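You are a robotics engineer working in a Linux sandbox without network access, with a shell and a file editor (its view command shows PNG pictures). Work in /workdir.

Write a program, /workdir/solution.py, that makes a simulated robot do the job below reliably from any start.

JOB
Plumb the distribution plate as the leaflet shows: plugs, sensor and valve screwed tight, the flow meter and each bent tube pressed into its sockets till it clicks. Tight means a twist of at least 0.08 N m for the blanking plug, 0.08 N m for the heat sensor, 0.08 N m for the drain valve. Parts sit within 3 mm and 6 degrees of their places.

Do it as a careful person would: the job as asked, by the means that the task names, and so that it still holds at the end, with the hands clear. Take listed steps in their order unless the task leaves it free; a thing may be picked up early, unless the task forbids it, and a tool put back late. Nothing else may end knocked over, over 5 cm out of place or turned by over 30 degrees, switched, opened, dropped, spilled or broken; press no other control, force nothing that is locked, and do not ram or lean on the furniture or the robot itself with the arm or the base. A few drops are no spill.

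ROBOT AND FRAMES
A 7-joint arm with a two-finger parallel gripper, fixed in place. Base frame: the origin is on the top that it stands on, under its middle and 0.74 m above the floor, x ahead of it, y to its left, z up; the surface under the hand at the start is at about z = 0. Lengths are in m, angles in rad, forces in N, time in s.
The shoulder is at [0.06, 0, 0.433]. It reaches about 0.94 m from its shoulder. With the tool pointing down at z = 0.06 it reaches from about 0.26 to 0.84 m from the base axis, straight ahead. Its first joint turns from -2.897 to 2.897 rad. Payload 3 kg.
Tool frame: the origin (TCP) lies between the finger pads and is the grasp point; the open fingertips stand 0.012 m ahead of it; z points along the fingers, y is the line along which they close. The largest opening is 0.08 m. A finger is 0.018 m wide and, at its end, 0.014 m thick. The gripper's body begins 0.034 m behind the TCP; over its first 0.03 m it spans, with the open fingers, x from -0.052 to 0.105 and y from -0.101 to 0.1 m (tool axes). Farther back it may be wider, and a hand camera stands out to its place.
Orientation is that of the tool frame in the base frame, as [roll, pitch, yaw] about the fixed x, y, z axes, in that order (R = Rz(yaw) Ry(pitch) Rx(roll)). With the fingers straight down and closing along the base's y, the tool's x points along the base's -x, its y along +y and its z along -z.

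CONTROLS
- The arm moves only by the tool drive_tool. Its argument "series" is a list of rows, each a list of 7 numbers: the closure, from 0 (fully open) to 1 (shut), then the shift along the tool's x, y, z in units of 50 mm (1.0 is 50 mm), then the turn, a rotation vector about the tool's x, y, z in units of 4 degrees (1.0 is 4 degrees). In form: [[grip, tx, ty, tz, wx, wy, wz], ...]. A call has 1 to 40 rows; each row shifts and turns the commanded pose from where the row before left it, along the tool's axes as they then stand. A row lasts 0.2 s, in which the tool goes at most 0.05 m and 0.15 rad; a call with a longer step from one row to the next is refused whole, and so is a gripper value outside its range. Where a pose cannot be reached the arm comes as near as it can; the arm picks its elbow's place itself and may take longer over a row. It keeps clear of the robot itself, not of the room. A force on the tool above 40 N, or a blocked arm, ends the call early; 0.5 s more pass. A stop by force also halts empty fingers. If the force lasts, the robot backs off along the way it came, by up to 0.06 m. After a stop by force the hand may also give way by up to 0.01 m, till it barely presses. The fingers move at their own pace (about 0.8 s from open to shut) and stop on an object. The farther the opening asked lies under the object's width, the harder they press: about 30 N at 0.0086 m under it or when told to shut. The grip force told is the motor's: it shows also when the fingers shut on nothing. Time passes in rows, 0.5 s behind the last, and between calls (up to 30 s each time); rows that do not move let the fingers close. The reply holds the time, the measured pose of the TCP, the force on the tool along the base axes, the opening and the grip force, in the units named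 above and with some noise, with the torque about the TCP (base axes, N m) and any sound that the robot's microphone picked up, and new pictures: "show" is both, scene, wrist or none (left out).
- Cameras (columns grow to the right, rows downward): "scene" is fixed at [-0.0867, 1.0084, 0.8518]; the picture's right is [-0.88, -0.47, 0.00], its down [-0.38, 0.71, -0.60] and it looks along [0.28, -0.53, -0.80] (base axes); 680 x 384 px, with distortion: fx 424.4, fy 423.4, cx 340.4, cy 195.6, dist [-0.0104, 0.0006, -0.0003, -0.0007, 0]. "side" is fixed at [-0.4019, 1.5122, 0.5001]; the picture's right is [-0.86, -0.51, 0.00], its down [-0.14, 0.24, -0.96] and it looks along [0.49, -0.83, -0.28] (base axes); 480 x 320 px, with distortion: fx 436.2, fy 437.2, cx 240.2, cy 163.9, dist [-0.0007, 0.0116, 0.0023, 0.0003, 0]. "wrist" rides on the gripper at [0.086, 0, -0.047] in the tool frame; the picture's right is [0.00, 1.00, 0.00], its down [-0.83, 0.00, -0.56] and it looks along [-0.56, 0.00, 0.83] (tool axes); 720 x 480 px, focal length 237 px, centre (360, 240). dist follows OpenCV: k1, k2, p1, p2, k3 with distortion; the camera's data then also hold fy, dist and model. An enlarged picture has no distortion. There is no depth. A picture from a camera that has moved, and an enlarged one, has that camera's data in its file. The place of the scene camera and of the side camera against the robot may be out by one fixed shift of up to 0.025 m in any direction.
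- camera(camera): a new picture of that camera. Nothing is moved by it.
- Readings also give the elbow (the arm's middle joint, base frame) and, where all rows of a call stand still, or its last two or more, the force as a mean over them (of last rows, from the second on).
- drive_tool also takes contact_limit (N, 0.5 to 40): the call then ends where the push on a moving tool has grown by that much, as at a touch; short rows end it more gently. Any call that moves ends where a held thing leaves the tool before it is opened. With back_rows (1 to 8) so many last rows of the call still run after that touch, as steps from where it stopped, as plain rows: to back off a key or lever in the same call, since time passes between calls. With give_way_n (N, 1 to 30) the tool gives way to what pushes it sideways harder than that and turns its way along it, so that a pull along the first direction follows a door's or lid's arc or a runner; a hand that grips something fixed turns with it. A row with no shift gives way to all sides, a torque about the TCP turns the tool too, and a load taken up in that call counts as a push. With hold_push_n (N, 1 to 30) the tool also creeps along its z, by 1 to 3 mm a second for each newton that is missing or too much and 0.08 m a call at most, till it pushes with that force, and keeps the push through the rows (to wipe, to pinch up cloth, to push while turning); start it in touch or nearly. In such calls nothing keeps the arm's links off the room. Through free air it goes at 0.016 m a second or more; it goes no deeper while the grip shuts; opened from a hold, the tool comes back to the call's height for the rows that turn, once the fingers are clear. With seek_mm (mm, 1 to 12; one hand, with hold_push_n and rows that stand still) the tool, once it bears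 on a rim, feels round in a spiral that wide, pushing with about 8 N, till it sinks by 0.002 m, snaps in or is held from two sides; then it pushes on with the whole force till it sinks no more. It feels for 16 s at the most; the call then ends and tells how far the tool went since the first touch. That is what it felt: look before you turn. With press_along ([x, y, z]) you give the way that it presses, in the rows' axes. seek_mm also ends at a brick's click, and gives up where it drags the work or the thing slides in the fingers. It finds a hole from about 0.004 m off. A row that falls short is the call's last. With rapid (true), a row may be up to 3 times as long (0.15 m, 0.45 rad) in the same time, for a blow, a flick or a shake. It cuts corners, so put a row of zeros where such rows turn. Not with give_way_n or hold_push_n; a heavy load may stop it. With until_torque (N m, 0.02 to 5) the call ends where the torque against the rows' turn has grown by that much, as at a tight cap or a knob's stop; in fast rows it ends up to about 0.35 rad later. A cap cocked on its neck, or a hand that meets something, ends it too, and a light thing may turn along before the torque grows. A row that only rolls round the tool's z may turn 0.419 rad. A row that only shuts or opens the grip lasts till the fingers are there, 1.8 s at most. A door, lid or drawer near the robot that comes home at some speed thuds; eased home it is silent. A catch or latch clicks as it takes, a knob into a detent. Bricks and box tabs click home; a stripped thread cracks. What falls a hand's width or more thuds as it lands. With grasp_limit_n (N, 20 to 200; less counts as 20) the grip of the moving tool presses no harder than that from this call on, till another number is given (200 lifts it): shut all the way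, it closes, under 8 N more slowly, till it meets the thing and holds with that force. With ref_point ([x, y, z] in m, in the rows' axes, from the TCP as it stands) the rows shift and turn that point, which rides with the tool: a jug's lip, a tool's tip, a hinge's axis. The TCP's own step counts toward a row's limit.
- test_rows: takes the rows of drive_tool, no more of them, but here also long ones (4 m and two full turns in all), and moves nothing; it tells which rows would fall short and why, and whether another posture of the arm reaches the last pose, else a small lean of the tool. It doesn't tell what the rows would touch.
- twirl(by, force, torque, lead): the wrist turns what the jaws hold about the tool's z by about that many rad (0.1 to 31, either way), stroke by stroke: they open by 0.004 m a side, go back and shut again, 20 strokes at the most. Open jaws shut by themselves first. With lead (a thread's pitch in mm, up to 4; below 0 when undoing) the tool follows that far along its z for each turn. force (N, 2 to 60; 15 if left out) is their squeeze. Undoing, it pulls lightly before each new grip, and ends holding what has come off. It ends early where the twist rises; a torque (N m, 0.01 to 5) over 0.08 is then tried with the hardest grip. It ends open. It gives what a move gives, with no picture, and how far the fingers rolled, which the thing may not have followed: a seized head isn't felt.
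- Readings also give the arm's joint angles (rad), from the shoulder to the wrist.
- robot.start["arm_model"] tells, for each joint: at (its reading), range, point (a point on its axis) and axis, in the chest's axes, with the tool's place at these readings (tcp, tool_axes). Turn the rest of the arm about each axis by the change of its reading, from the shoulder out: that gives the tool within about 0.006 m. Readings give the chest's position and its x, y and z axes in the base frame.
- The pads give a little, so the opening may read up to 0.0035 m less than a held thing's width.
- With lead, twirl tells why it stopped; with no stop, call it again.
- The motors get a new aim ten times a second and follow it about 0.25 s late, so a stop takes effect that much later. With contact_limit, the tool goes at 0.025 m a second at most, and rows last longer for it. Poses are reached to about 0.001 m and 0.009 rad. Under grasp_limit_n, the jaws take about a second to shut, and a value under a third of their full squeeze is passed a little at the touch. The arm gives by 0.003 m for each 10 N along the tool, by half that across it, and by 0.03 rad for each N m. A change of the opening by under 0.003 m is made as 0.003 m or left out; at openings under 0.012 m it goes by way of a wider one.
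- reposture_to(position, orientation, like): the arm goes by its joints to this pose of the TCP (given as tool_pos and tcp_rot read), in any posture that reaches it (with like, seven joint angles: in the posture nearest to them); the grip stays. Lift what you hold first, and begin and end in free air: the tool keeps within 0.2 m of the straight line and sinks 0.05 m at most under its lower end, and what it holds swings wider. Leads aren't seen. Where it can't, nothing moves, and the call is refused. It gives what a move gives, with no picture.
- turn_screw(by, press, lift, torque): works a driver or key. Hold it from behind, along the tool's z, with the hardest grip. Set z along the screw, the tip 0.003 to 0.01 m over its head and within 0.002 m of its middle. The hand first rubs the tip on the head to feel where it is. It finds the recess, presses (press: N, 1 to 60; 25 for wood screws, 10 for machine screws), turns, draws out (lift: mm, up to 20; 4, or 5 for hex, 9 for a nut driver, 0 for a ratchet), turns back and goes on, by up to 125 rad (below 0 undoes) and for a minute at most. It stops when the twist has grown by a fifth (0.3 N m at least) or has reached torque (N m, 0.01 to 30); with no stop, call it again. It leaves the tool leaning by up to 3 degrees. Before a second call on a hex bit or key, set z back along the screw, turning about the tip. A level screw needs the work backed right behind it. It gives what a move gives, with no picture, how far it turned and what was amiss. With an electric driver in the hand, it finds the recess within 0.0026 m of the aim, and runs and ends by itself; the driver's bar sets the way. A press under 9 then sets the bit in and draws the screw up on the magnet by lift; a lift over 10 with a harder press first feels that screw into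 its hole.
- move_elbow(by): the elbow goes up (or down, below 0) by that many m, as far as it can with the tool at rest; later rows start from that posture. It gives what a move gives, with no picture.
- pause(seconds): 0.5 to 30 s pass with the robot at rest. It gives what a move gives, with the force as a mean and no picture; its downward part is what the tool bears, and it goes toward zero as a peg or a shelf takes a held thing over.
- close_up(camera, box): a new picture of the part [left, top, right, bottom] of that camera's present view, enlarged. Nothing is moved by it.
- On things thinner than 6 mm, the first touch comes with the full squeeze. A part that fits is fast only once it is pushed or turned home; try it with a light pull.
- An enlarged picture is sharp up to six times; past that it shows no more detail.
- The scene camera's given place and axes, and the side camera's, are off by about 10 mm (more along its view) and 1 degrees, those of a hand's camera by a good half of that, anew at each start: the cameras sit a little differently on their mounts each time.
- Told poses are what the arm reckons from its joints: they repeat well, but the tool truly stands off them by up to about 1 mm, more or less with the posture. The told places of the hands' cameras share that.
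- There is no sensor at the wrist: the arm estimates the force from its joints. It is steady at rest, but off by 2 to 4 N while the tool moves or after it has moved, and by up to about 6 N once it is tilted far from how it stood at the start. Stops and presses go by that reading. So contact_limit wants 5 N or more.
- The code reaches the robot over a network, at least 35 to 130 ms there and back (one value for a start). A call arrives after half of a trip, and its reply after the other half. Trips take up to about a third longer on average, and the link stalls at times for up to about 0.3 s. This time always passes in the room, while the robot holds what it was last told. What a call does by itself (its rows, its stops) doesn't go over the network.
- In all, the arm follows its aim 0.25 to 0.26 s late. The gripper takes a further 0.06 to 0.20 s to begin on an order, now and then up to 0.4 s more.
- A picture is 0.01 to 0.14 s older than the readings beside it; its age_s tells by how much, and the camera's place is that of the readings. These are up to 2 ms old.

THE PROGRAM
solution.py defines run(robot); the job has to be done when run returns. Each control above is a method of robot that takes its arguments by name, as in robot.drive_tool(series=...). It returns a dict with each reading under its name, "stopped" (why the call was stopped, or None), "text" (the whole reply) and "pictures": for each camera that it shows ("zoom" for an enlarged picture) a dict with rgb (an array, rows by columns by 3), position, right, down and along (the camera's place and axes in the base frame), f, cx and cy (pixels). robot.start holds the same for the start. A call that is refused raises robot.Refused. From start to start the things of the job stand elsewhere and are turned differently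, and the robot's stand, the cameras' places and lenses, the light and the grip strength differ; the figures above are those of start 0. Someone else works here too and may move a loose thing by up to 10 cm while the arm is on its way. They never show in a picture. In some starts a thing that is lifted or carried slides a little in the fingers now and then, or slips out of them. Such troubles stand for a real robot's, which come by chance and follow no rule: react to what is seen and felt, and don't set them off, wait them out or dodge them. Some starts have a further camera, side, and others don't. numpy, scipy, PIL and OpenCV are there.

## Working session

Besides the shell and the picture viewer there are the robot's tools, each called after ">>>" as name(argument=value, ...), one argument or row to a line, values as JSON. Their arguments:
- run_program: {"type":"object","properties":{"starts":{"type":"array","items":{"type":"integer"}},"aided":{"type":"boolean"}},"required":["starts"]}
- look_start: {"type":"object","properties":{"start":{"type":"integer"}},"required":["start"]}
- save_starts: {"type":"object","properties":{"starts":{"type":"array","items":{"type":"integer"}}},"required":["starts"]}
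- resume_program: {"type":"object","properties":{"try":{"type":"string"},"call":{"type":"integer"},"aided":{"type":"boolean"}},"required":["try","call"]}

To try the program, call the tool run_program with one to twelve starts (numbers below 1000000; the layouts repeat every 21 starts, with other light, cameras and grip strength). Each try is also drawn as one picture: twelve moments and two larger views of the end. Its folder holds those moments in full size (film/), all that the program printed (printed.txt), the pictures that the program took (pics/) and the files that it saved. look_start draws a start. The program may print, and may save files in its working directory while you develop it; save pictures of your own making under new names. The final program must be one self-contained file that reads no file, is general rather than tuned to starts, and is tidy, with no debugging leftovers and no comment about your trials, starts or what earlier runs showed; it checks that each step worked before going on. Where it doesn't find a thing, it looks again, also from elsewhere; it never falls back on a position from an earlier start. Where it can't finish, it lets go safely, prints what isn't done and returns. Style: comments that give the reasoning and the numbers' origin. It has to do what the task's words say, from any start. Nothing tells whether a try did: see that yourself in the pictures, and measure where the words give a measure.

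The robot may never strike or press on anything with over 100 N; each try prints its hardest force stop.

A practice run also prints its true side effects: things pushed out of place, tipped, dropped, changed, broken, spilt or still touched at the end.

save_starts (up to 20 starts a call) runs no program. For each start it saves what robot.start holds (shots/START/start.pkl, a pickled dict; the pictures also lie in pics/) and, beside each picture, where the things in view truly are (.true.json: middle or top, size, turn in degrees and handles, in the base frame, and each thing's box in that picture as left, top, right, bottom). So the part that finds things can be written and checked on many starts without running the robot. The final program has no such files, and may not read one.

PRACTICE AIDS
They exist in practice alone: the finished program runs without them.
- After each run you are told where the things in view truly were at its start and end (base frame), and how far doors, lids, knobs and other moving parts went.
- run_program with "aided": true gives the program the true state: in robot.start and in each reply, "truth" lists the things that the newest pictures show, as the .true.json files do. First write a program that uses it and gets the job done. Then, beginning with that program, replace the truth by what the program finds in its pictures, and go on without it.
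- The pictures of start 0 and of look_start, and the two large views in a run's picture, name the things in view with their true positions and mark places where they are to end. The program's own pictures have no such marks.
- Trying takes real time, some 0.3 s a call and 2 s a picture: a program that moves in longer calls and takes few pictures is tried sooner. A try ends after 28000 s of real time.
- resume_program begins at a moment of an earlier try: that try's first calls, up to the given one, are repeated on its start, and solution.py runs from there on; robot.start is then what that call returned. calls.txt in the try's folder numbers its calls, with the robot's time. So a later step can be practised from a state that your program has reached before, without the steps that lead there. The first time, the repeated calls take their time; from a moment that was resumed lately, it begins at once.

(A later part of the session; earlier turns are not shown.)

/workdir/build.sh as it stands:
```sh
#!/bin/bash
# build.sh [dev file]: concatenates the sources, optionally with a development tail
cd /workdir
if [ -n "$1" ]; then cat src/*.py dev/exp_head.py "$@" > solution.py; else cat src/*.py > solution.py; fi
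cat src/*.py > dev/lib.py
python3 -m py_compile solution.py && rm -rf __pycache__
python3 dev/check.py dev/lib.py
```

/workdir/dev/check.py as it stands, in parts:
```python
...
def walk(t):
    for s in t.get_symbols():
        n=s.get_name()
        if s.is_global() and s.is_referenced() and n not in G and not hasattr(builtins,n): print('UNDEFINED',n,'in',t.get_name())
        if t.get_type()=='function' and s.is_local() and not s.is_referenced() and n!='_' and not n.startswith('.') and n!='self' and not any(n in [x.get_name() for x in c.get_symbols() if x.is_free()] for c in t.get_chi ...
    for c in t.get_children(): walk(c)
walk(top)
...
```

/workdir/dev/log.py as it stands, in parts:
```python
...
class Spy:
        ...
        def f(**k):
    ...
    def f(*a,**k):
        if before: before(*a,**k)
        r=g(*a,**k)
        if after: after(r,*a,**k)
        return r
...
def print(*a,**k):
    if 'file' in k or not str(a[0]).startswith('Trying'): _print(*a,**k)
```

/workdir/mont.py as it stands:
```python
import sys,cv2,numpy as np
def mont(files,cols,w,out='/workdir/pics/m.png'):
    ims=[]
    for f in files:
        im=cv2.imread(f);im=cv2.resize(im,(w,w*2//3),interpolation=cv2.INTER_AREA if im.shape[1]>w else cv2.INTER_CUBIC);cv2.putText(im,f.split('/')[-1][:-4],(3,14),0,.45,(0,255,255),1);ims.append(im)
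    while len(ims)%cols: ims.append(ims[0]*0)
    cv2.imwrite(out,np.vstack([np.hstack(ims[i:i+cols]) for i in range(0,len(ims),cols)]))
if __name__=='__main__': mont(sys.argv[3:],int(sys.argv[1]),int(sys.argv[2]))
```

```bash
cd /workdir; python3 - <<'EOF'
import re
s=open('dev/check.py').read()
i=s.index("        if t.get_type()=='function'");j=s.index("    for c in t.get_children(): walk(c)")
s=s[:i]+s[j:]
s+='''for f in ast.walk(tree):
    if isinstance(f,ast.FunctionDef):
        names=[n for n in ast.walk(f) if isinstance(n,ast.Name)];ld={n.id for n in names if isinstance(n.ctx,ast.Load)}
        for n in ({n.id for n in names}|{a.arg for a in f.args.args})-ld-{'_','self'}: print('unused local',n,'in',f.name)
'''
open('dev/check.py','w').write(s)
EOF
./build.sh dev/log.py; cat src/50_find.py; ls runs/029_start46 runs/029_start46/pics
```

```text
31 lines over 120 

# ------------------------------------------------------------------------------------------------
# Finding things in a set of views
# ------------------------------------------------------------------------------------------------

# Hue and its spread in degrees, then the ranges of saturation and of value (the table is 1), as measured.
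COLOURS = {'red': (4, 10, 0.35, 1, 0.3, 9), 'orange': (25, 5, 0.55, 1, 0.4, 9), 'gold': (46, 7, 0.52, 1, 0.45, 9),
           'green': (108, 20, 0.35, 1, 0.3, 9), 'blue': (216, 9, 0.45, 1, 0.3, 9), 'wood': (44, 13, 0.24, 0.62, 0.55, 9),
           'black': (0, 180, 0, 0.3, 0, 0.5), 'white': (0, 180, 0, 0.14, 0.8, 9),
           'silver': (0, 180, 0, 0.45, 0.65, 9), 'steel': (0, 180, 0, 0.2, 0.65, 9)}


def likeness(tones, colour):
    """How well hue, saturation and value suit a colour, from 0 to 1."""
    tones, (hue, spread, *limits) = tones * TONE, COLOURS[colour]
    off = abs((tones[..., 0] - hue + 180) % 360 - 180)
    fits = [(spread - off) / 5, (tones[..., 1] - limits[0]) / 0.15, (limits[1] - tones[..., 1]) / 0.15,
            (tones[..., 2] - limits[2]) / 0.2, (limits[3] - tones[..., 2]) / 0.2]
    return np.clip(1 + np.min(fits, 0), 0, 1)


def colour_support(views, points, colour):
    """For each row of points, the share of its sightings that show the colour."""
    total = count = 0
    for view in views:
        uv = view.pixels(points)
        inside = view.shows(uv)
        total = total + (likeness(sample(view.tones, uv, cv2.INTER_NEAREST), colour) * inside).mean(1)
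        count = count + inside.mean(1)
    return total / (count + 0.2)


def edge_support(view, poses, outline):
    """For each pose, the edge strength under its points, and the share of them within the picture.

    outline holds the points, then as many tangents; one set for each pose or one for all.
    """
    seen = (inv(view.pose) @ poses).astype(np.float32)
    points, tangents = np.split(outline @ seen[:, :3, :3].transpose(0, 2, 1), 2, axis=1)
    points = points + seen[:, None, :3, 3]
    flat = points[..., :2] / np.maximum(points[..., 2:], 0.01)
    field, inside = sample_edges(view.soft_edges, flat * view.f + view.centre.astype(np.float32))
    along = doubled(tangents[..., :2] - flat * tangents[..., 2:])
    return -(field * along).sum(2).mean(1), inside.mean(1)


CHANCE = 0.15       # the edge strength that a contour finds in clutter once it is fitted


def rough_score(kind, poses, views):
    """Edges under the contour times the colour within, over the views that show each pose."""
    directions, contours, worth = kind.looks
    middles = poses[:, :3, :3] @ kind.middle + poses[:, :3, 3]
    total, count = np.zeros((2, len(poses)))
    for view in views:
        shown = np.flatnonzero(view.shows(view.pixels(middles), -30))
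        if len(shown):
            toward = np.einsum('nij,ni->nj', poses[shown, :3, :3], view.eye - middles[shown])
            look = (toward @ directions.T).argmax(1)
            strength, share = edge_support(view, poses[shown], contours[look])
            total[shown] += (strength - CHANCE * share) * np.sqrt(worth[look] / worth.mean())
            count[shown] += share
    return (CHANCE + total / (count + 0.7)) * (0.2 + 0.8 * colour_support(views, carry(poses, kind.marks), kind.colour))


def restful(kind, poses, known):
    """From 1 for poses in which a part can rest, down to 0.5 for those that float, topple or pierce something."""
    skin = carry(poses, kind.skin)
    gap = clearance(known, skin)
    in_hole = (poses[:, 2, 2:3] > 0.98) & (kind.skin[:, 2] < 0.021) & (skin[..., 2] > 0.001)
    pierce = np.where(in_hole, 0, -gap).max(1) - 0.002
    # On every side of its weight, some point of it has to touch something.
    sides = np.array([rot(Z * k * np.pi / 6)[0] for k in range(12)])
    out = (skin - skin.mean(1, keepdims=True)) @ sides.T - 3 * np.maximum(gap - 0.002, 0)[..., None]
    topple = -out.max(1).min(1)
    return 0.5 + 0.5 * np.exp(-(np.maximum(pierce, 0) / 0.003) ** 2 - (np.maximum(topple, 0) / 0.005) ** 2)


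def find_board(model, views, plate):
    """A rack: the place where wood fills its outline and ends there."""
    xs, ys = np.arange(-0.5, 0.5, 0.002), np.arange(-0.3, 0.3, 0.002)
    half = model.shape.half[0]
    wood, count = sum(view.overhead(np.dstack([likeness(view.tones, 'wood'), np.ones(view.size[::-1], np.float32)]),
                                    plate, xs, ys, 2 * half[2]) for view in views).transpose(2, 0, 1)
    size = np.round(half[:2] * 2 / 0.002).astype(int)
    inner, outer = (cv2.boxFilter(wood / (count + 0.1), -1, tuple((size + more).tolist()), normalize=False) for more in (0, 12))
    score = inner / size.prod() - 2 * (outer - inner) / ((size + 12).prod() - size.prod())
    _, best, _, (i, j) = cv2.minMaxLoc(score)
    sigma = np.array([0.004, 0.004, 1e-4, 1e-4, 1e-4, 0.01])
    pose, found, seen = fit_outline(model, shifted(plate, plate[:3, :3] @ [xs[i], ys[j], 0]), views, screen([]), sigma, 0.003)
    if best < 0.25 or found.sum() < 0.3 * seen.sum():
        raise Trouble('a rack does not show clearly')
    return Thing(model, pose)


def find_leaflet(views, plate):
    """The leaflet behind the plate: its level lines tell its distance and turn, its upright ones the rest."""
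    def best(poses, rows):
        outline = np.r_[rows[::4, :3], rows[::4, 3:6]].astype(np.float32)
        strength, share = np.concatenate([np.sum([edge_support(view, some, outline) for view in views], 0)
                                          for some in batches(poses, 500)], 1)
        return poses[np.argsort(-strength / (share + 1))]

    level = abs(LEAFLET.outline[:, 3]) > 0.5
    rough = best(np.array([plate @ frame(rot(Z * yaw), Y * y) for y in np.arange(0.11, 0.33, 0.0015)
                           for yaw in np.arange(-20, 20.1, 0.7) * DEG]), LEAFLET.outline[level & (LEAFLET.outline[:, 0] ** 2 < 0.03)])
    pose = best(np.array([T @ frame(p=X * x) for T in rough[:20] for x in np.arange(-0.2, 0.2, 0.002)]), LEAFLET.outline)[0]
    pose, found, seen = fit_outline(LEAFLET, pose, views, screen([]), np.array([0.004, 0.004, 1e-4, 0.005, 1e-4, 0.02]))
    if found.sum() < 0.25 * seen.sum():
        raise Trouble('the leaflet does not show clearly')
    return Thing(LEAFLET_BODY, pose)


def find_bars(views, plate, region, radii):
    """Points where the views agree on two level, parallel edges at a radius to either side.

    Gives points, directions and strengths for each radius. The views are laid over each other at one
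    height after another; only what is at that height stays sharp.
    """
    res, step = 0.002, 15 * DEG
    xs, ys, zs = np.arange(*region[0], res), np.arange(*region[1], res), np.arange(0.007, 0.125, 0.004)
    ways = np.array([rot(Z * k * step)[:2, 0] for k in range(12)], np.float32)
    strength, heading = np.zeros((2, len(radii), len(zs), len(ys), len(xs)), np.uint8)
    for k, z in enumerate(zs):
        field, count = 0, 0.7
        for view in views:
            inside = cv2.erode(view.overhead(np.ones(view.size[::-1], np.float32), plate, xs, ys, z), np.ones((5, 5)))
            field = field + edge_field(view.overhead(view.smooth, plate, xs, ys, z), 3 * view.faint) * inside[..., None]
            count = count + inside
        edges = [sum(slide(edge, way * s) for s in (-2, -1, 0, 1, 2)) / 5
                 for way in ways for edge in [-field @ doubled(way) / count]]
        for n, radius in enumerate(radii):
            pairs = np.array([np.minimum(*(slide(edge, way[::-1] * [side, -side] * radius / res) for side in (1, -1)))
                              for edge, way in zip(edges, ways)])
            if radius == PLUG.radius:       # a fitting has edges across it too
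                pairs = np.minimum(pairs, 0.1 + 2 * np.roll(pairs, 6, 0))
            best = pairs.argmax(0)
            a, b, c = (np.take_along_axis(pairs, (best[None] + i) % 12, 0)[0] for i in (-1, 0, 1))
            strength[n, k] = np.clip(b * 255, 0, 255)
            heading[n, k] = np.round((best + 0.5 * (a - c) / np.minimum(a - 2 * b + c, -1e-6)) * step / DEG) % 180
    bars = {}
    for radius, volume, degrees in zip(radii, strength, heading):
        k, j, i = np.nonzero((volume == maximum_filter(volume, (3, 5, 5))) & (volume > 15))
        turn = degrees[k, j, i] * DEG
        directions = np.c_[np.cos(turn), np.sin(turn), 0 * turn] @ plate[:3, :3].T
        bars[radius] = put(plate, np.c_[xs[i], ys[j], zs[k]]), directions, volume[k, j, i] / 255
    return bars


def slide(image, by):
    return cv2.warpAffine(image, np.array([[1, 0, by[0]], [0, 1, by[1]]]), image.shape[::-1])


def guesses(kind, points, directions, slopes):
    """All poses that lay one of the part's bars on a found one, with the part near enough to the table."""
    laid = []
    for point, along in kind.bars:
        side = Y if abs(along[2]) > 0.5 else np.cross(Z, along)
        own = inv(frame(np.c_[along, side, np.cross(along, side)], point))
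        rolls = [0] if kind.screwed and along[2] else np.arange(24) * 15 * DEG
        laid += [frame(rot(Z * flip) @ rot(Y * slope) @ rot(X * roll)) @ own
                 for flip in (0, np.pi) for slope in slopes for roll in rolls]
    laid = np.array(laid)
    depth = np.concatenate([(some[:, 2, :3] @ kind.skin.T).min(1) + some[:, 2, 3] for some in batches(laid, 2000)])
    poses = [np.zeros((0, 4, 4))]
    for point, along in zip(points, directions):
        lowest = point[2] + depth
        poses.append(frame(np.c_[along, np.cross(Z, along), Z], point) @ laid[(lowest > -0.006) & (lowest < 0.045)])
    return np.concatenate(poses).astype(np.float32)


def climb(kind, poses, views, rounds=7):
    """Lets each pose wander to a better score, in ever smaller random steps."""
    chance = np.random.default_rng(0)
    swing_size = min(0.25, 0.005 / kind.size)
    for size in np.geomspace(1, 0.3, rounds):
        steps = chance.normal(size=(len(poses), 16, 6)) * (chance.random((len(poses), 16, 6)) < 0.5)
        steps[:, 0] = 0
        turn = Rotation.from_rotvec(steps[..., 3:].reshape(-1, 3) * swing_size * size).as_matrix()
        moves = np.tile(np.eye(4), (len(turn), 1, 1))
        moves[:, :3, :3] = turn
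        moves[:, :3, 3] = steps[..., :3].reshape(-1, 3) * 0.002 * size + kind.middle - turn @ kind.middle
        tries = poses[:, None] @ moves.reshape(-1, 16, 4, 4)
        scores = rough_score(kind, tries.reshape(-1, 4, 4), views).reshape(-1, 16)
        poses = tries[np.arange(len(poses)), scores.argmax(1)]
    return poses, scores.max(1)


def signature(kind, poses):
    """Numbers that are alike for poses that look alike."""
    ends = carry(poses, np.outer([0, 0.02], Z) if kind.screwed else kind.marks[[0, -1]])
    return np.c_[ends.mean(1), abs(ends[:, 0] - ends[:, 1]) / 2, carry(poses, [kind.middle + Z * 0.01])[:, 0]]


def judge(kind, pose, views, known, reach=0.0012):
    """Fits a pose to the views, and scores it by what shows of it past the known things."""
    near = [view for view in views if view.shows(view.pixels(put(pose, kind.marks))).any()]
    if not near:
        return 0.0, pose
    pose, found, seen = fit_outline(kind, pose, near, screen(known), reach * np.array([2] * 3 + [80] * 3), reach)
    whole = kind.looks[2].mean()
    edges = (found - CHANCE * seen) @ (1 / np.sqrt(seen * whole + 1e-9)) / (np.minimum(3 * seen / whole, 1).sum() + 0.3)
    colour = colour_support(near, put(pose, kind.marks)[None], kind.colour)[0]
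    return (CHANCE + edges) * (0.2 + 0.8 * min(1, colour / 0.6)) * restful(kind, pose[None], known)[0], pose


def best_first(rows):
    return sorted(rows, key=lambda row: -row[0])


def find_kind(kind, count, bars, views, known, slopes=(0,)):
    """Poses for a sort of part, at places that differ, as rows of score and pose."""
    points, directions, strength = (column[clearance(known, bars[0]) > 0.003] for column in bars)
    if len(points) == 0:
        return []
    tint = colour_support(views, points[:, None] + (Z * 0.008 if kind is SENSOR else 0), kind.colour)
    seeds = spread_out(points, np.argsort(-strength * (0.1 + tint)), 0.005,
                       (100 * count if kind.screwed else 60) // int(np.sqrt(len(slopes))))
    poses = guesses(kind, points[seeds], directions[seeds], slopes)
    if len(poses) == 0:
        return []
    scores = np.concatenate([rough_score(kind, some, views) for some in batches(poses, 2000)])
    poses = poses[np.argsort(-scores)[:6000]].astype(float)
    poses = poses[spread_out(signature(kind, poses), np.arange(len(poses)), 0.004, 400)]
    scores = rough_score(kind, poses, views) * restful(kind, poses, known)
    poses, scores = climb(kind, poses[spread_out(signature(kind, poses), np.argsort(-scores), 0.006, 60)], views)
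    scores *= restful(kind, poses, known)
    found = best_first(judge(kind, poses[i], views, known)
                       for i in spread_out(signature(kind, poses), np.argsort(-scores), 0.005, 2 + 4 * count))
    # A fit may have settled on one side's edges only; a wider reach sets that right.
    found = best_first(found + [judge(kind, pose, views, known, 0.003) for _, pose in found[:2]])
    places = np.array([put(pose, kind.middle) for _, pose in found])
    return [found[i] for i in spread_out(places, np.arange(len(found)), 0.012 if kind.screwed else 0.02, len(found))]
runs/029_start46:
calls.txt
film
film.png
log.txt
o0045_insp0.jpg
o0045_insp1.jpg
o0045_insp2.jpg
pics
printed.txt
solution.py

runs/029_start46/pics:
000_scene.json
000_scene.png
000_side.json
000_side.png
000_wrist.json
000_wrist.png
001_scene.json
001_scene.png
003_zoom.json
003_zoom.png
005_zoom.json
005_zoom.png
008_zoom.json
008_zoom.png
010_zoom.json
010_zoom.png
012_zoom.json
012_zoom.png
013_zoom.json
013_zoom.png
016_zoom.json
016_zoom.png
018_zoom.json
018_zoom.png
020_zoom.json
020_zoom.png
023_zoom.json
023_zoom.png
024_zoom.json
024_zoom.png
026_zoom.json
026_zoom.png
028_zoom.json
028_zoom.png
031_zoom.json
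031_zoom.png
033_zoom.json
033_zoom.png
034_zoom.json
034_zoom.png
037_zoom.json
037_zoom.png
039_zoom.json
039_zoom.png
041_zoom.json
041_zoom.png
044_zoom.json
044_zoom.png
045_zoom.json
045_zoom.png
048_zoom.json
048_zoom.png
050_zoom.json
050_zoom.png
052_zoom.json
052_zoom.png
```

```bash
cd /workdir; cat src/38_track.py src/40_parts.py
```

```text
# ------------------------------------------------------------------------------------------------
# Fitting a model's outline to the edges in pictures
# ------------------------------------------------------------------------------------------------


def doubled(normals):
    x, y = normals[..., 0], normals[..., 1]
    return np.stack([x * x - y * y, 2 * x * y], -1) / (x * x + y * y + 1e-12)[..., None]


def edge_curves(model, T, view, hidden, offsets):
    """Samples the edge strength across the model's outline, at offsets in m.

    Gives the curves, their weights, and how a step of the pose and a shift of the picture move each.
    """
    points, tangents, weight = model.contour(put(inv(T), view.eye))
    uv = view.pixels(put(T, points))
    seen = view.shows(uv, 6) & (put(inv(view.pose) @ T, points)[:, 2] > 0.02)
    seen[seen] = ~hidden(put(T, points[seen]), view)
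    points, tangents, weight, uv = points[seen], tangents[seen], weight[seen], uv[seen]
    if len(points) == 0:
        return np.zeros((0, len(offsets))), weight, np.zeros((0, 8))
    across = unit(np.cross(tangents, put(inv(T), view.eye) - points))
    along = view.pixels(put(T, points + 0.0005 * tangents)) - uv
    normal = unit(along[:, ::-1] * [1, -1])
    scale = ((view.pixels(put(T, points + 0.001 * across)) - uv) * normal).sum(1) / 0.001
    line = uv[:, None] + (normal * scale[:, None])[:, None] * offsets[:, None]
    field = np.mean([sample_edges(view.edges, line + k * along[:, None])[0] for k in (-1.2, -0.4, 0.4, 1.2)], 0)
    slopes = np.c_[across, np.cross(points, across), across @ T[:3, :3].T @ view.pose[:3, :2]]
    return (field * doubled(normal)[:, None]).sum(2), weight, slopes


def fit_outline(model, T, views, hidden, sigma, reach=0.002, wobble=0.0005, pivot=np.eye(4)):
    """Moves the pose till the outline lies on edges, starting with those within about reach.

    sigma tells how well the pose's six coordinates are known, in the frame pivot of the model. The
    arm's error lets each picture but the last one shift by about wobble. Gives the pose and, for each
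    view, the edge strength summed along the outline and the most that this sum could be.
    """
    start, shifts = T, np.zeros((len(views), 2))
    back = pivot[:3, :3].T
    in_pivot = np.block([[back, back @ np.cross(pivot[:3, 3], np.eye(3))], [0 * back, back]])
    stiffness = block_diag(in_pivot.T / np.square(sigma) @ in_pivot,
                           np.diag(np.repeat([wobble] * (len(views) - 1) + [1e-6], 2) ** -2))
    for width in np.geomspace(reach, 0.00035, 5):
        offsets = np.linspace(-1, 1, 61) * (3 * width + 2 * wobble)
        parts = [edge_curves(model, T, view, hidden, offsets) for view in views]
        curves, weight, slopes = (np.concatenate(column) for column in zip(*parts))
        owner = np.repeat(np.arange(len(views)), [len(part[1]) for part in parts])
        J = np.zeros((len(owner), 3 + len(views), 2))
        J[:, :3], J[np.arange(len(owner)), 3 + owner] = slopes[:, :6].reshape(-1, 3, 2), slopes[:, 6:]
        J = J.reshape(len(owner), len(stiffness))
        change = inv(start) @ T
        moved = np.r_[change[:3, 3], rotvec(change[:3, :3]), 0 * shifts.ravel()]
        step = np.r_[np.zeros(6), shifts.ravel()]
        for _ in range(12):
            near = np.maximum(curves, 0) ** 2 * np.exp(-0.5 * ((offsets - (J @ step)[:, None]) / width) ** 2)
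            mass = near.sum(1) * (offsets[1] - offsets[0])
            target = near @ offsets / (near.sum(1) + 1e-9)
            # Neighbouring lines share their errors, so ten of them count as one reading.
            w = weight * mass / (mass + 0.0003) / (10 * width ** 2)
            step = np.linalg.solve(J.T @ (J * w[:, None]) + stiffness, J.T @ (w * target) - stiffness @ moved)
        T, shifts = T @ nudge(step[:6]), step[6:].reshape(-1, 2)
    near = np.exp(-0.5 * ((offsets - (J @ step)[:, None]) / 0.0003) ** 2) + 1e-9
    strength = (curves * near).sum(1) / near.sum(1)
    weight = np.concatenate([balanced(part[1], part[2][:, :3]) for part in parts])
    return T, np.bincount(owner, strength * weight, len(views)), np.bincount(owner, weight, len(views))

# ------------------------------------------------------------------------------------------------
# The parts. Each has its frame between its feet, z up. Sizes were fitted to close pictures.
# ------------------------------------------------------------------------------------------------

TUBE_RADIUS, BEND_RADIUS = 0.00675, 0.0169
STUB = (0.0063, 0, 0.0047)      # the thread of a screwed part
SEATED = 0.0284                 # height of a part's foot once it is home
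ROLL_STEP = 7.5 * DEG           # between the holds round a tube
ROUGH = 1.0                     # the cost of a hold in which the part will shift as the fingers close


class Kind(Model):
    """A sort of part.

    Its colour shows at the points in marks. bars are points and directions along which it has two
    parallel edges, at the distance radius on either side. holds are frames, widths and costs for the
    fingers. turns are the poses that look the same; a part with one foot is round and screwed in.
    """

    def __init__(self, name, pieces, outline, colour, marks, radius, bars, holds, feet, turns):
        super().__init__(pieces, outline)
        self.name, self.colour, self.marks, self.radius = name, colour, np.array(marks), radius
        self.bars, self.holds, self.feet, self.screwed = bars, holds, np.array(feet), len(feet) == 1
        self.turns = np.array([frame(rot(Z * 2 * np.pi * k / turns)) for k in range(turns)])
        self.middle = (self.shape.low + self.shape.high) / 2
        self.size = length(self.shape.high - self.middle)
        self.skin = self.shape.skin(0.005)

    @cached_property
    def rests(self):
        """The poses in which it stays on a table, from the most upright on.

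        These are the faces of its hull from which its weight would not sink if it tipped by 5 degrees.
        """
        downs = ConvexHull(self.skin).equations[:, :3]
        if self.screwed:
            downs[:, :2] = np.outer(length(downs[:, :2]), [0, 1])
        poses = np.array([frame(swing(down + 1e-9 * Y, -Z)) for down in downs])
        poses[:, 2, 3] = -(poses[:, 2, :3] @ self.skin.T).min(1)
        about = self.skin - self.skin.mean(0)
        ups = [Z] + [rot(Z * k * np.pi / 4) @ rot(X * 5 * DEG) @ Z for k in range(8)]
        heights = np.array([-(up @ poses[:, :3, :3] @ about.T).min(1) for up in ups])
        stable = np.flatnonzero(heights[0] < heights.min(0) + 0.00012)
        return poses[spread_out(downs, stable[np.argsort(downs[stable, 2])], 0.3, 8)]

    @cached_property
    def looks(self):
        """Directions all round; for each, 48 contour points with their tangents, and the contour's worth."""
        k = np.arange(160) + 0.5
        z, angle = 1 - k / 80, k * np.pi * (3 - np.sqrt(5))
        directions = np.c_[np.sqrt(1 - z * z) * np.cos(angle), np.sqrt(1 - z * z) * np.sin(angle), z]
        rows, worth = [], []
        for direction in directions:
            points, tangents, weight = self.contour(self.middle + 0.3 * direction)
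            weight = balanced(weight, unit(np.cross(tangents, direction)))
            pick = np.searchsorted(np.cumsum(weight), (np.arange(48) + 0.5) / 48 * weight.sum())
            rows.append(np.r_[points[pick], tangents[pick]])
            worth.append(weight.sum())
        return directions, np.array(rows, np.float32), np.array(worth)


def hold(point, axis, across, width, cost=0.0):
    """A hold: the fingers close across, and the part may still roll about the axis."""
    return frame(np.c_[axis, across, np.cross(axis, across)], point), width, cost


def fitting(name, profile, bore, colour, marks, waists):
    pieces, outline = turned([STUB] + profile)
    outline += [circle(Z * profile[-1][2], bore)] if bore else []
    bars = [bar for radius, low, high in profile if radius > 0.008
            for bar in ((Z * (low + high) / 2, Z), (Z * (low + high) / 2, X), (Z * high, X))]
    holds = [hold(Z * z, Z, X, width) for z, width in waists]
    # In a narrow gap the fingers can only close along the gap, however the part lies.
    skin = Shape(pieces).skin(0.002)
    for slant in np.array([-90, -68, -45, -22, 22, 45, 68, 90]) * DEG:
        across, _, axis = rot(Y * slant).T
        low, high = (skin @ across).min(), (skin @ across).max()
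        holds.append(hold(axis * (skin @ axis).mean() + across * (low + high) / 2, axis, across, high - low, ROUGH))
    return Kind(name, pieces, outline, colour, np.outer(marks, Z), 0.009, bars, holds, [np.zeros(3)], 24)


def feet_frame(a, b):
    """The frame, on the plate, of a part that stands in sockets a and b."""
    a, b = node(a, SEATED), node(b, SEATED)
    return frame(rot(Z * np.arctan2(*(b - a)[1::-1])), (a + b) / 2)


def tube(colour, height, *nodes):
    corners = put(inv(feet_frame(nodes[0], nodes[-1])), [node(nodes[0], SEATED)] +
                  [node(n, SEATED + height) for n in nodes] + [node(nodes[-1], SEATED)])
    pieces, outline = bent(corners, TUBE_RADIUS, BEND_RADIUS)
    marks, bars, holds = [], [], []
    for a, b in zip(corners, corners[1:]):
        along, span = unit(b - a), length(b - a)
        marks += list(spaced(a + along * 0.012, b - along * 0.012, 0.015))
        bars += [(point, along) for point in spaced(a + along * 0.015, b - along * 0.015, 0.006)]
        if abs(along[2]) < 0.5:                     # the pads keep to the straight part
            side, spots = np.cross(along, Z), [(a + b) / 2 + along * s for s in np.arange(-9, 10) * 0.01
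                                               if abs(s) <= span / 2 - BEND_RADIUS - 0.004]
        else:
            side, spots = X, [a * [1, 1, 0] + Z * z for z in height - BEND_RADIUS - np.array([0, 0.004, 0.012, 0.024])
                              if z > 0.015]
        holds += [hold(spot, along, rot(along * roll) @ side, 2 * TUBE_RADIUS)
                  for spot in spots for roll in np.arange(48) * ROLL_STEP]
    if colour == 'silver':          # its legs mirror whatever they stand on
        marks = [mark for mark in marks if mark[2] > height - 0.001]
    return Kind(colour + ' tube', pieces, outline, colour, marks, TUBE_RADIUS, bars, holds, corners[[0, -1]],
                2 if len(nodes) == 2 else 1)


def flow_meter():
    low, high, rounding = np.array([-0.036, -0.014, 0.0195]), np.array([0.036, 0.014, 0.0414]), 0.0022
    pieces = [box(low + rounding * (1 - axis), high - rounding * (1 - axis)) for axis in (X, Y, Z)]
    outline = [box_edges(low, high, rounding), circle(Z * 0.0418, 0.0125)]
    for x in -PITCH / 2, PITCH / 2:
        peg = turned([(TUBE_RADIUS, 0, low[2])], X * x)
        pieces, outline = pieces + peg[0], outline + peg[1]
    marks = [[x, 0, 0.031] for x in (-0.028, -0.022, 0.022, 0.028)]
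    bars = [(np.array([x, y, z]), X) for x in np.arange(-4, 5) * 0.006 for y, z in ((0, 0.04), (0, 0.021), (0.012, 0.0305))]
    middle, (long, wide, thick) = (low + high) / 2, high - low
    holds = [row for side in (1, -1) for row in
             [hold(middle + X * x + Z * z, X, Y * side, wide) for x in np.arange(-2, 3) * 0.012 for z in (0, 0.005)] +
             [hold(middle, Y, X * side, long, 0.2), hold(middle, X, Z * side, thick, 0.2)]]
    return Kind('flow meter', pieces, outline, 'black', marks, 0.0125, bars, holds, np.outer([-0.5, 0.5], X * PITCH), 2)


PLUG = fitting('blanking plug', [(0.0091, 0.0047, 0.0157)], 0.003, 'steel', [0.008, 0.013], [(0.009, 0.018), (0.012, 0.018)])
SENSOR = fitting('heat sensor', [(0.0085, 0.0047, 0.015), (0.0059, 0.015, 0.028)], 0,
                 'blue', [0.023, 0.026], [(0.009, 0.017), (0.012, 0.017), (0.022, 0.012)])
VALVE = fitting('drain valve', [(0.0096, 0.0047, 0.015), (0.0103, 0.015, 0.0306), (0.0059, 0.0306, 0.0377)], 0.0038,
                'gold', [0.01, 0.02, 0.03], [(0.018, 0.0206), (0.023, 0.0206), (0.028, 0.0206)])
METER = flow_meter()
TUBES = [('blue', 0.0403, (4, 0), (4, 2)), ('white', 0.0403, (1, 1), (2, 2)), ('red', 0.0403, (0, 3), (1, 3)),
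         ('green', 0.0623, (0, 1), (3, 2)), ('gold', 0.0623, (3, 1), (5, 2)),
         ('silver', 0.0843, (2, 3), (5, 1)), ('orange', 0.0843, (0, 2), (1, 2), (1, 0))]

# The leaflet's steps in their order: a sort of part and its place on the plate.
STEPS = ([(kind, frame(p=node(port, SEATED))) for kind, port in
          [(PLUG, (0, 0)), (PLUG, (3, 0)), (PLUG, (5, 3)), (VALVE, (5, 0)), (SENSOR, (2, 0))]] +
         [(METER, feet_frame((3, 3), (4, 3)))] + [(tube(*row), feet_frame(row[2], row[-1])) for row in TUBES])
KINDS = list(dict.fromkeys(kind for kind, _ in STEPS))
```

```bash
cd /workdir; python3 mont.py 4 480 $(ls runs/029_start46/pics/0{05,08,10,12,16,18,20,23,26,28,31,33,37,39,41,44}_zoom.png)
```

```text
(no output)
```

View /workdir/pics/m.png

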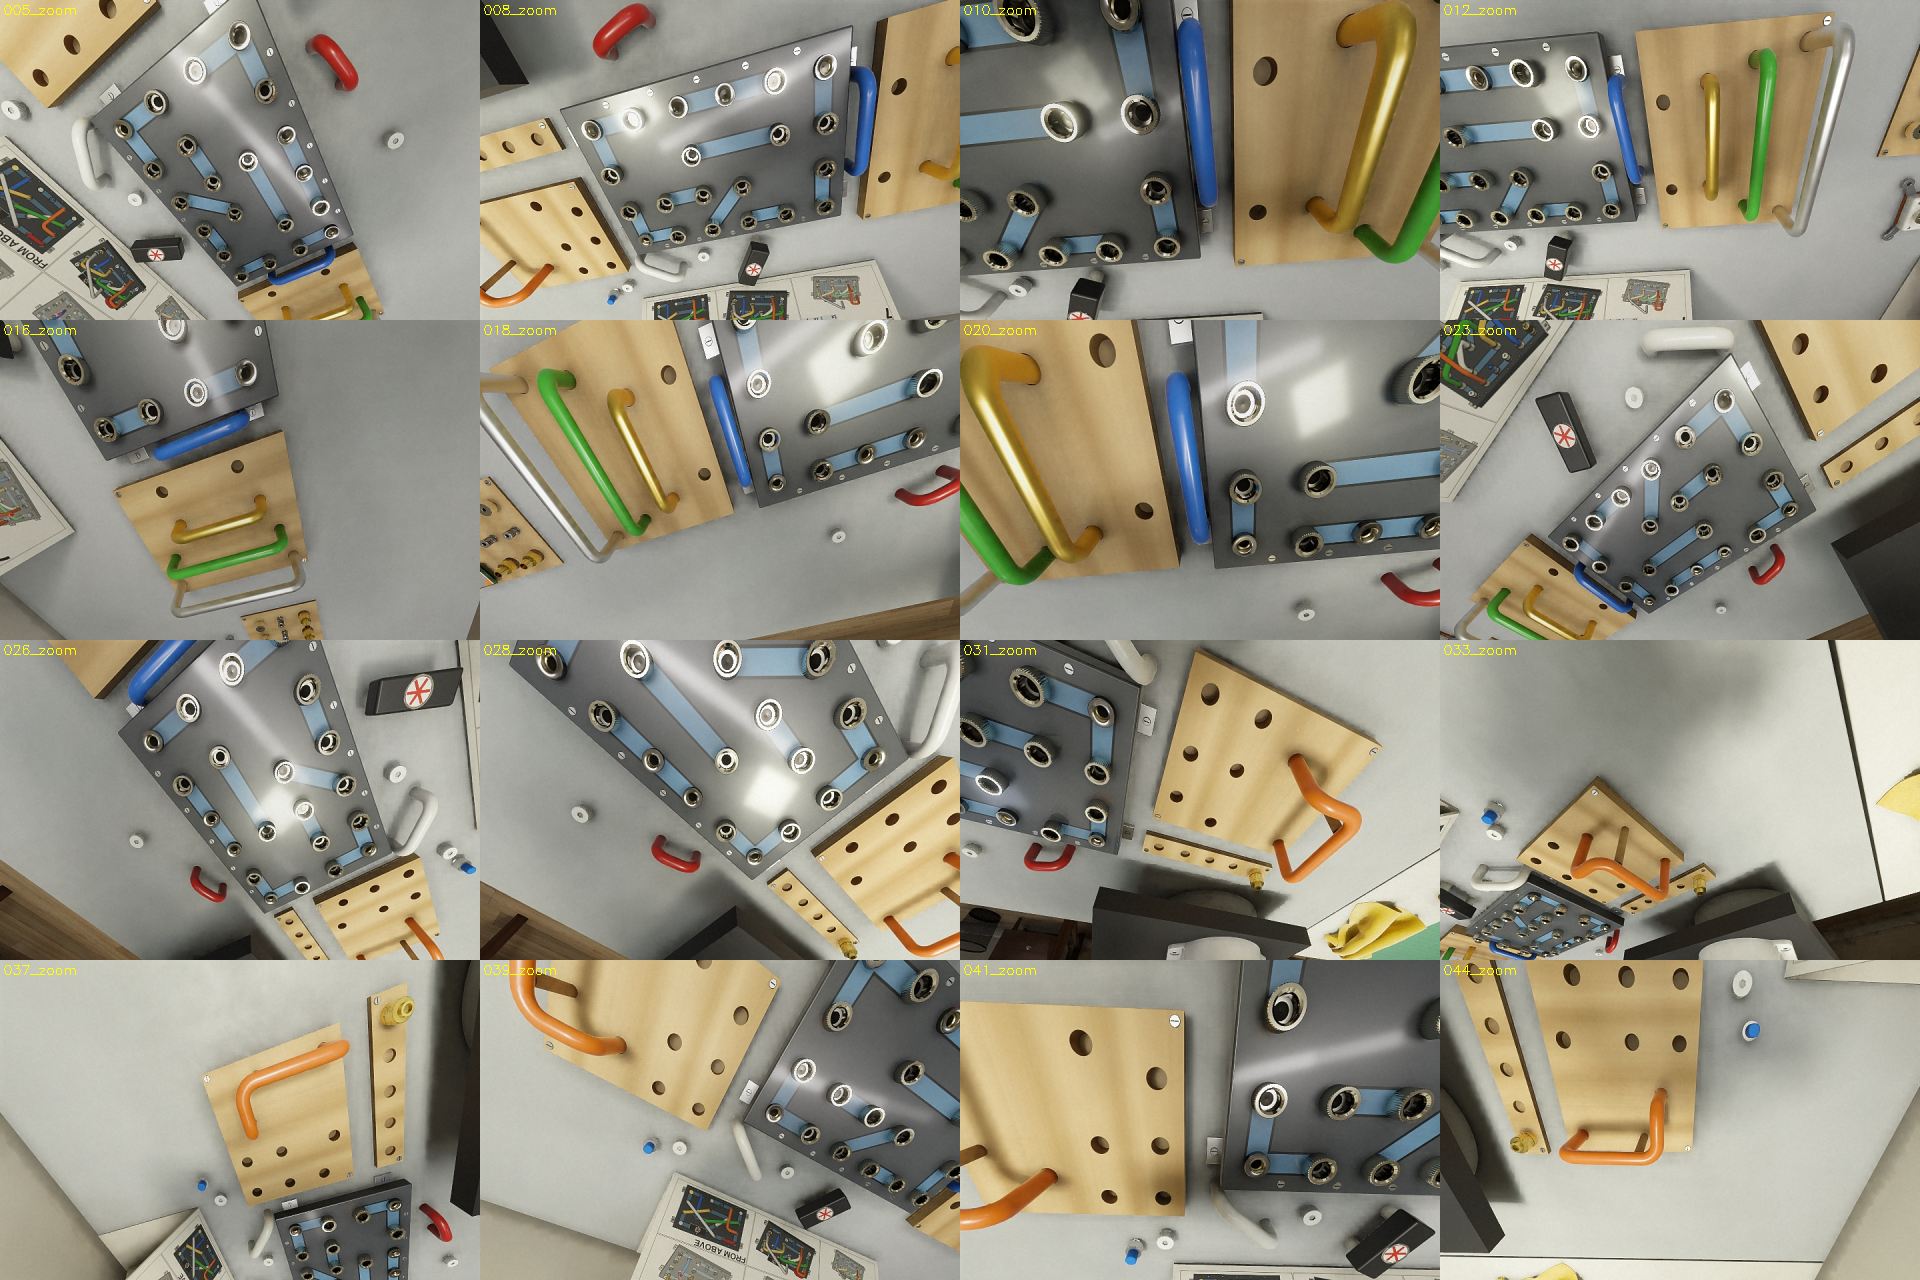

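```bash
cd /workdir; sed -n 1,150p src/30_view.py; cat runs/029_start46/pics/005_zoom.json; head -12 runs/029_start46/calls.txt
```

```text
# ------------------------------------------------------------------------------------------------
# Pictures, and the plate as a calibration target
# ------------------------------------------------------------------------------------------------

# The hand's camera in the tool frame, as the robot's description gives it.
CAMERA = frame(rot(-Y * 0.5962) @ rot(Z * np.pi / 2), [0.086, 0, -0.0475])
FOCAL, CENTRE, PICTURE = 236.6, np.array([360, 240]), np.array([720, 480])
TONE = np.float32([1.5, 0.004, 0.01])


class Seat:
    """How the hand's camera truly sits, and how the arm's error makes pictures drift with their height."""

    def __init__(self, error=np.zeros(8)):
        self.camera, self.drift = CAMERA @ nudge(error), np.r_[error[6:8], 0]

    def place(self, hand):
        pose = hand @ self.camera
        return shifted(pose, self.drift * (pose[2, 3] - 0.12))      # the camera works about 0.12 m up


class View:
    """A picture with the pose of its camera and, for the hand's camera, the hand's pose and opening."""

    def __init__(self, picture, pose, hand=None, opening=OPEN):
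        self.rgb, self.f = picture['rgb'], picture['f']
        self.size = np.array(self.rgb.shape[1::-1])
        self.centre = np.array([picture['cx'], picture['cy']]) - 0.5
        self.pose, self.hand, self.opening = pose, hand, opening

    @property
    def eye(self):
        return self.pose[:3, 3]

    # What is derived from the picture is kept in bytes, since dozens of views are held at a time.

    @cached_property
    def smooth(self):
        return cv2.GaussianBlur(self.rgb, (0, 0), 1.0)

    @cached_property
    def faint(self):
        """The edge energy that barely counts. Blank table fills much of any picture, so its lower quartile is grain."""
        return np.float32(12 * np.percentile(gradients(self.smooth)[1][::4, ::4], 25) + 4)

    @cached_property
    def edges(self):
        """The edge field about a level of 128, and that level as a third channel, which is 0 outside the picture."""
        return cv2.convertScaleAbs(cv2.merge([edge_field(self.smooth, self.faint), np.zeros(self.size[::-1], np.float32)]),
                                   alpha=127, beta=128)

    @cached_property
    def soft_edges(self):
        """The edges blurred by 1.2 mm on the table."""
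        return cv2.GaussianBlur(self.edges, (0, 0), 0.0012 * self.f / self.eye[2])

    @cached_property
    def tones(self):
        """Hue in degrees, saturation and value, in steps of TONE, after the table is made a grey of value 1."""
        few = self.smooth[::6, ::6].reshape(-1, 3).astype(np.float32)
        pale = few[np.ptp(few, axis=1) <= np.maximum(0.22 * few.max(1), np.percentile(np.ptp(few, axis=1), 10))]
        grey = np.median(pale[pale.sum(1) >= np.median(pale.sum(1))], 0)
        return cv2.convertScaleAbs(cv2.cvtColor(self.smooth / (grey + np.float32(1)), cv2.COLOR_RGB2HSV) / TONE)

    def reduced(self, by):
        """The same view with fewer pixels."""
        size = 12 * max(1, round(self.size[0] / max(by, 1) / 12)) * self.size // self.size[0]
        by = self.size[0] / size[0]
        cx, cy = (self.centre + 0.5) / by
        picture = {'rgb': cv2.resize(self.rgb, size.tolist(), interpolation=cv2.INTER_AREA), 'f': self.f / by}
        return View({**picture, 'cx': cx, 'cy': cy}, self.pose, self.hand, self.opening)

    def grained(self, point, grain):
        """The same view with pixels no finer than grain at the point, since edge scores depend on their size."""
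        return self.reduced(grain * self.f / length(point - self.eye))

    def pixels(self, points):
        q = (points - self.eye) @ self.pose[:3, :3]
        return q[..., :2] / np.maximum(q[..., 2:], 1e-3) * self.f + self.centre

    def box_round(self, points, margin):
        """The part of the picture, of the same shape, that holds the points; pictures are sharp up to six times."""
        uv = np.clip(self.pixels(np.asarray(points)), 0, self.size)
        half = self.size / 2 * np.clip(((np.ptp(uv, axis=0) + 2 * margin) / self.size).max(), 1 / 6, 1)
        middle = np.clip((uv.min(0) + uv.max(0)) / 2, half, self.size - half)
        return np.round(np.r_[middle - half, middle + half]).astype(int).tolist()

    def shows(self, uv, margin=0):
        return ((uv >= margin) & (uv <= self.size - 1 - margin)).all(-1)

    def overhead(self, image, T, xs, ys, z=0.0):
        """The image as it falls on the plane z of frame T, sampled at the evenly spaced xs, ys."""
        grid = np.array([[xs[1] - xs[0], 0, xs[0]], [0, ys[1] - ys[0], ys[0]], [0, 0, z], [0, 0, 1]])
        lens = np.array([[self.f, 0, self.centre[0]], [0, self.f, self.centre[1]], [0, 0, 1]])
        return cv2.warpPerspective(image, lens @ (inv(self.pose) @ T @ grid)[:3], (len(xs), len(ys)),
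                                   flags=cv2.INTER_LINEAR | cv2.WARP_INVERSE_MAP)


def sample(image, uv, how=cv2.INTER_LINEAR):
    """Samples at an (n, m, 2) array of pixels; 0 outside the image."""
    return cv2.remap(image, uv.astype(np.float32), None, how)


def sample_edges(edges, uv):
    """The edge field at the pixels, and 1 for those within the picture."""
    values = sample(edges, uv) * np.float32(1 / 128)
    return values[..., :2] - values[..., 2:], values[..., 2]


def gradients(image):
    """The colour gradient as a vector at twice its angle, and its energy."""
    gx, gy = cv2.Scharr(image, cv2.CV_32F, 1, 0, scale=1 / 32), cv2.Scharr(image, cv2.CV_32F, 0, 1, scale=1 / 32)
    xx, yy, xy = (cv2.transform(product, np.ones((1, 3))) for product in (gx * gx, gy * gy, gx * gy))
    return cv2.merge([xx - yy, 2 * xy]), xx + yy


def edge_field(image, faint):
    """Edges as vectors at twice their angle: as long as 1 for any clear edge, and 0 on average in clutter."""
    vectors, energy = gradients(image)
    return vectors / (energy + faint)[..., None]


def channel_stencil(res, yaw):
    """The blue channels of a plate turned by yaw, drawn at res m a pixel."""
    fine, R = res / 4, rot(Z * yaw)
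    half = np.ceil(abs(R[:2, :2]) @ [0.15, 0.1] / res).astype(int)
    image = np.zeros(8 * half[::-1] + 4, np.uint8)
    at = {n: tuple(np.round((R @ node(n))[:2] / fine + 4 * half + 1.5).astype(int).tolist()) for n in NODES}
    for a, b in CHANNELS:
        cv2.line(image, at[a], at[b], 255, int(2 * CHANNEL_HALF_WIDTH / fine))
    for n in NODES:
        cv2.circle(image, at[n], int(SOCKET_RADIUS / fine), 0, -1)
    return cv2.resize(image, None, fx=0.25, fy=0.25, interpolation=cv2.INTER_AREA).astype(np.float32), half


def match_plate(view, around, reach, yaws, res):
    """Correlates the picture with the channels' pattern near a pose. Gives the score and the pose."""
    rgb = view.rgb.astype(np.float32)
    blue = (rgb[..., 2] - rgb[..., 0]) / (rgb.sum(-1) + 60)
    blue = np.clip(blue - cv2.GaussianBlur(blue, (0, 0), view.f * 0.04), -0.05, 0.1)
    axis = np.arange(-reach - 0.19, reach + 0.19, res)
    top = view.overhead(blue, around, axis, axis, PLATE_TOP)
    top += 0.004 * (np.indices(top.shape).sum(0) % 2)      # a faint chequer keeps blank areas from scoring
    best = -1.0, around
    for yaw in yaws:
        stencil, half = channel_stencil(res, yaw)
        _, score, _, at = cv2.minMaxLoc(cv2.matchTemplate(top, stencil, cv2.TM_CCOEFF_NORMED))
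        if score > best[0]:
            best = score, around @ frame(rot(Z * yaw), [*axis[at + half], 0])
{"position": [0.2085, 0.2524, 0.3195], "right": [-0.8528, 0.5223, 0.0034], "down": [0.4337, 0.7045, 0.5618], "along": [0.291, 0.4805, -0.8272], "f": 354.9, "cx": 360.0, "cy": 360.0, "age_s": 0.041}1 0.1 s camera
2 3.2 s reposture_to
3 3.2 s close_up
4 4.5 s reposture_to
5 4.5 s close_up
6 7.2 s reposture_to
7 7.2 s close_up
8 9.2 s reposture_to
9 9.3 s close_up
10 10.6 s reposture_to
11 10.7 s close_up
12 10.7 s close_up
```

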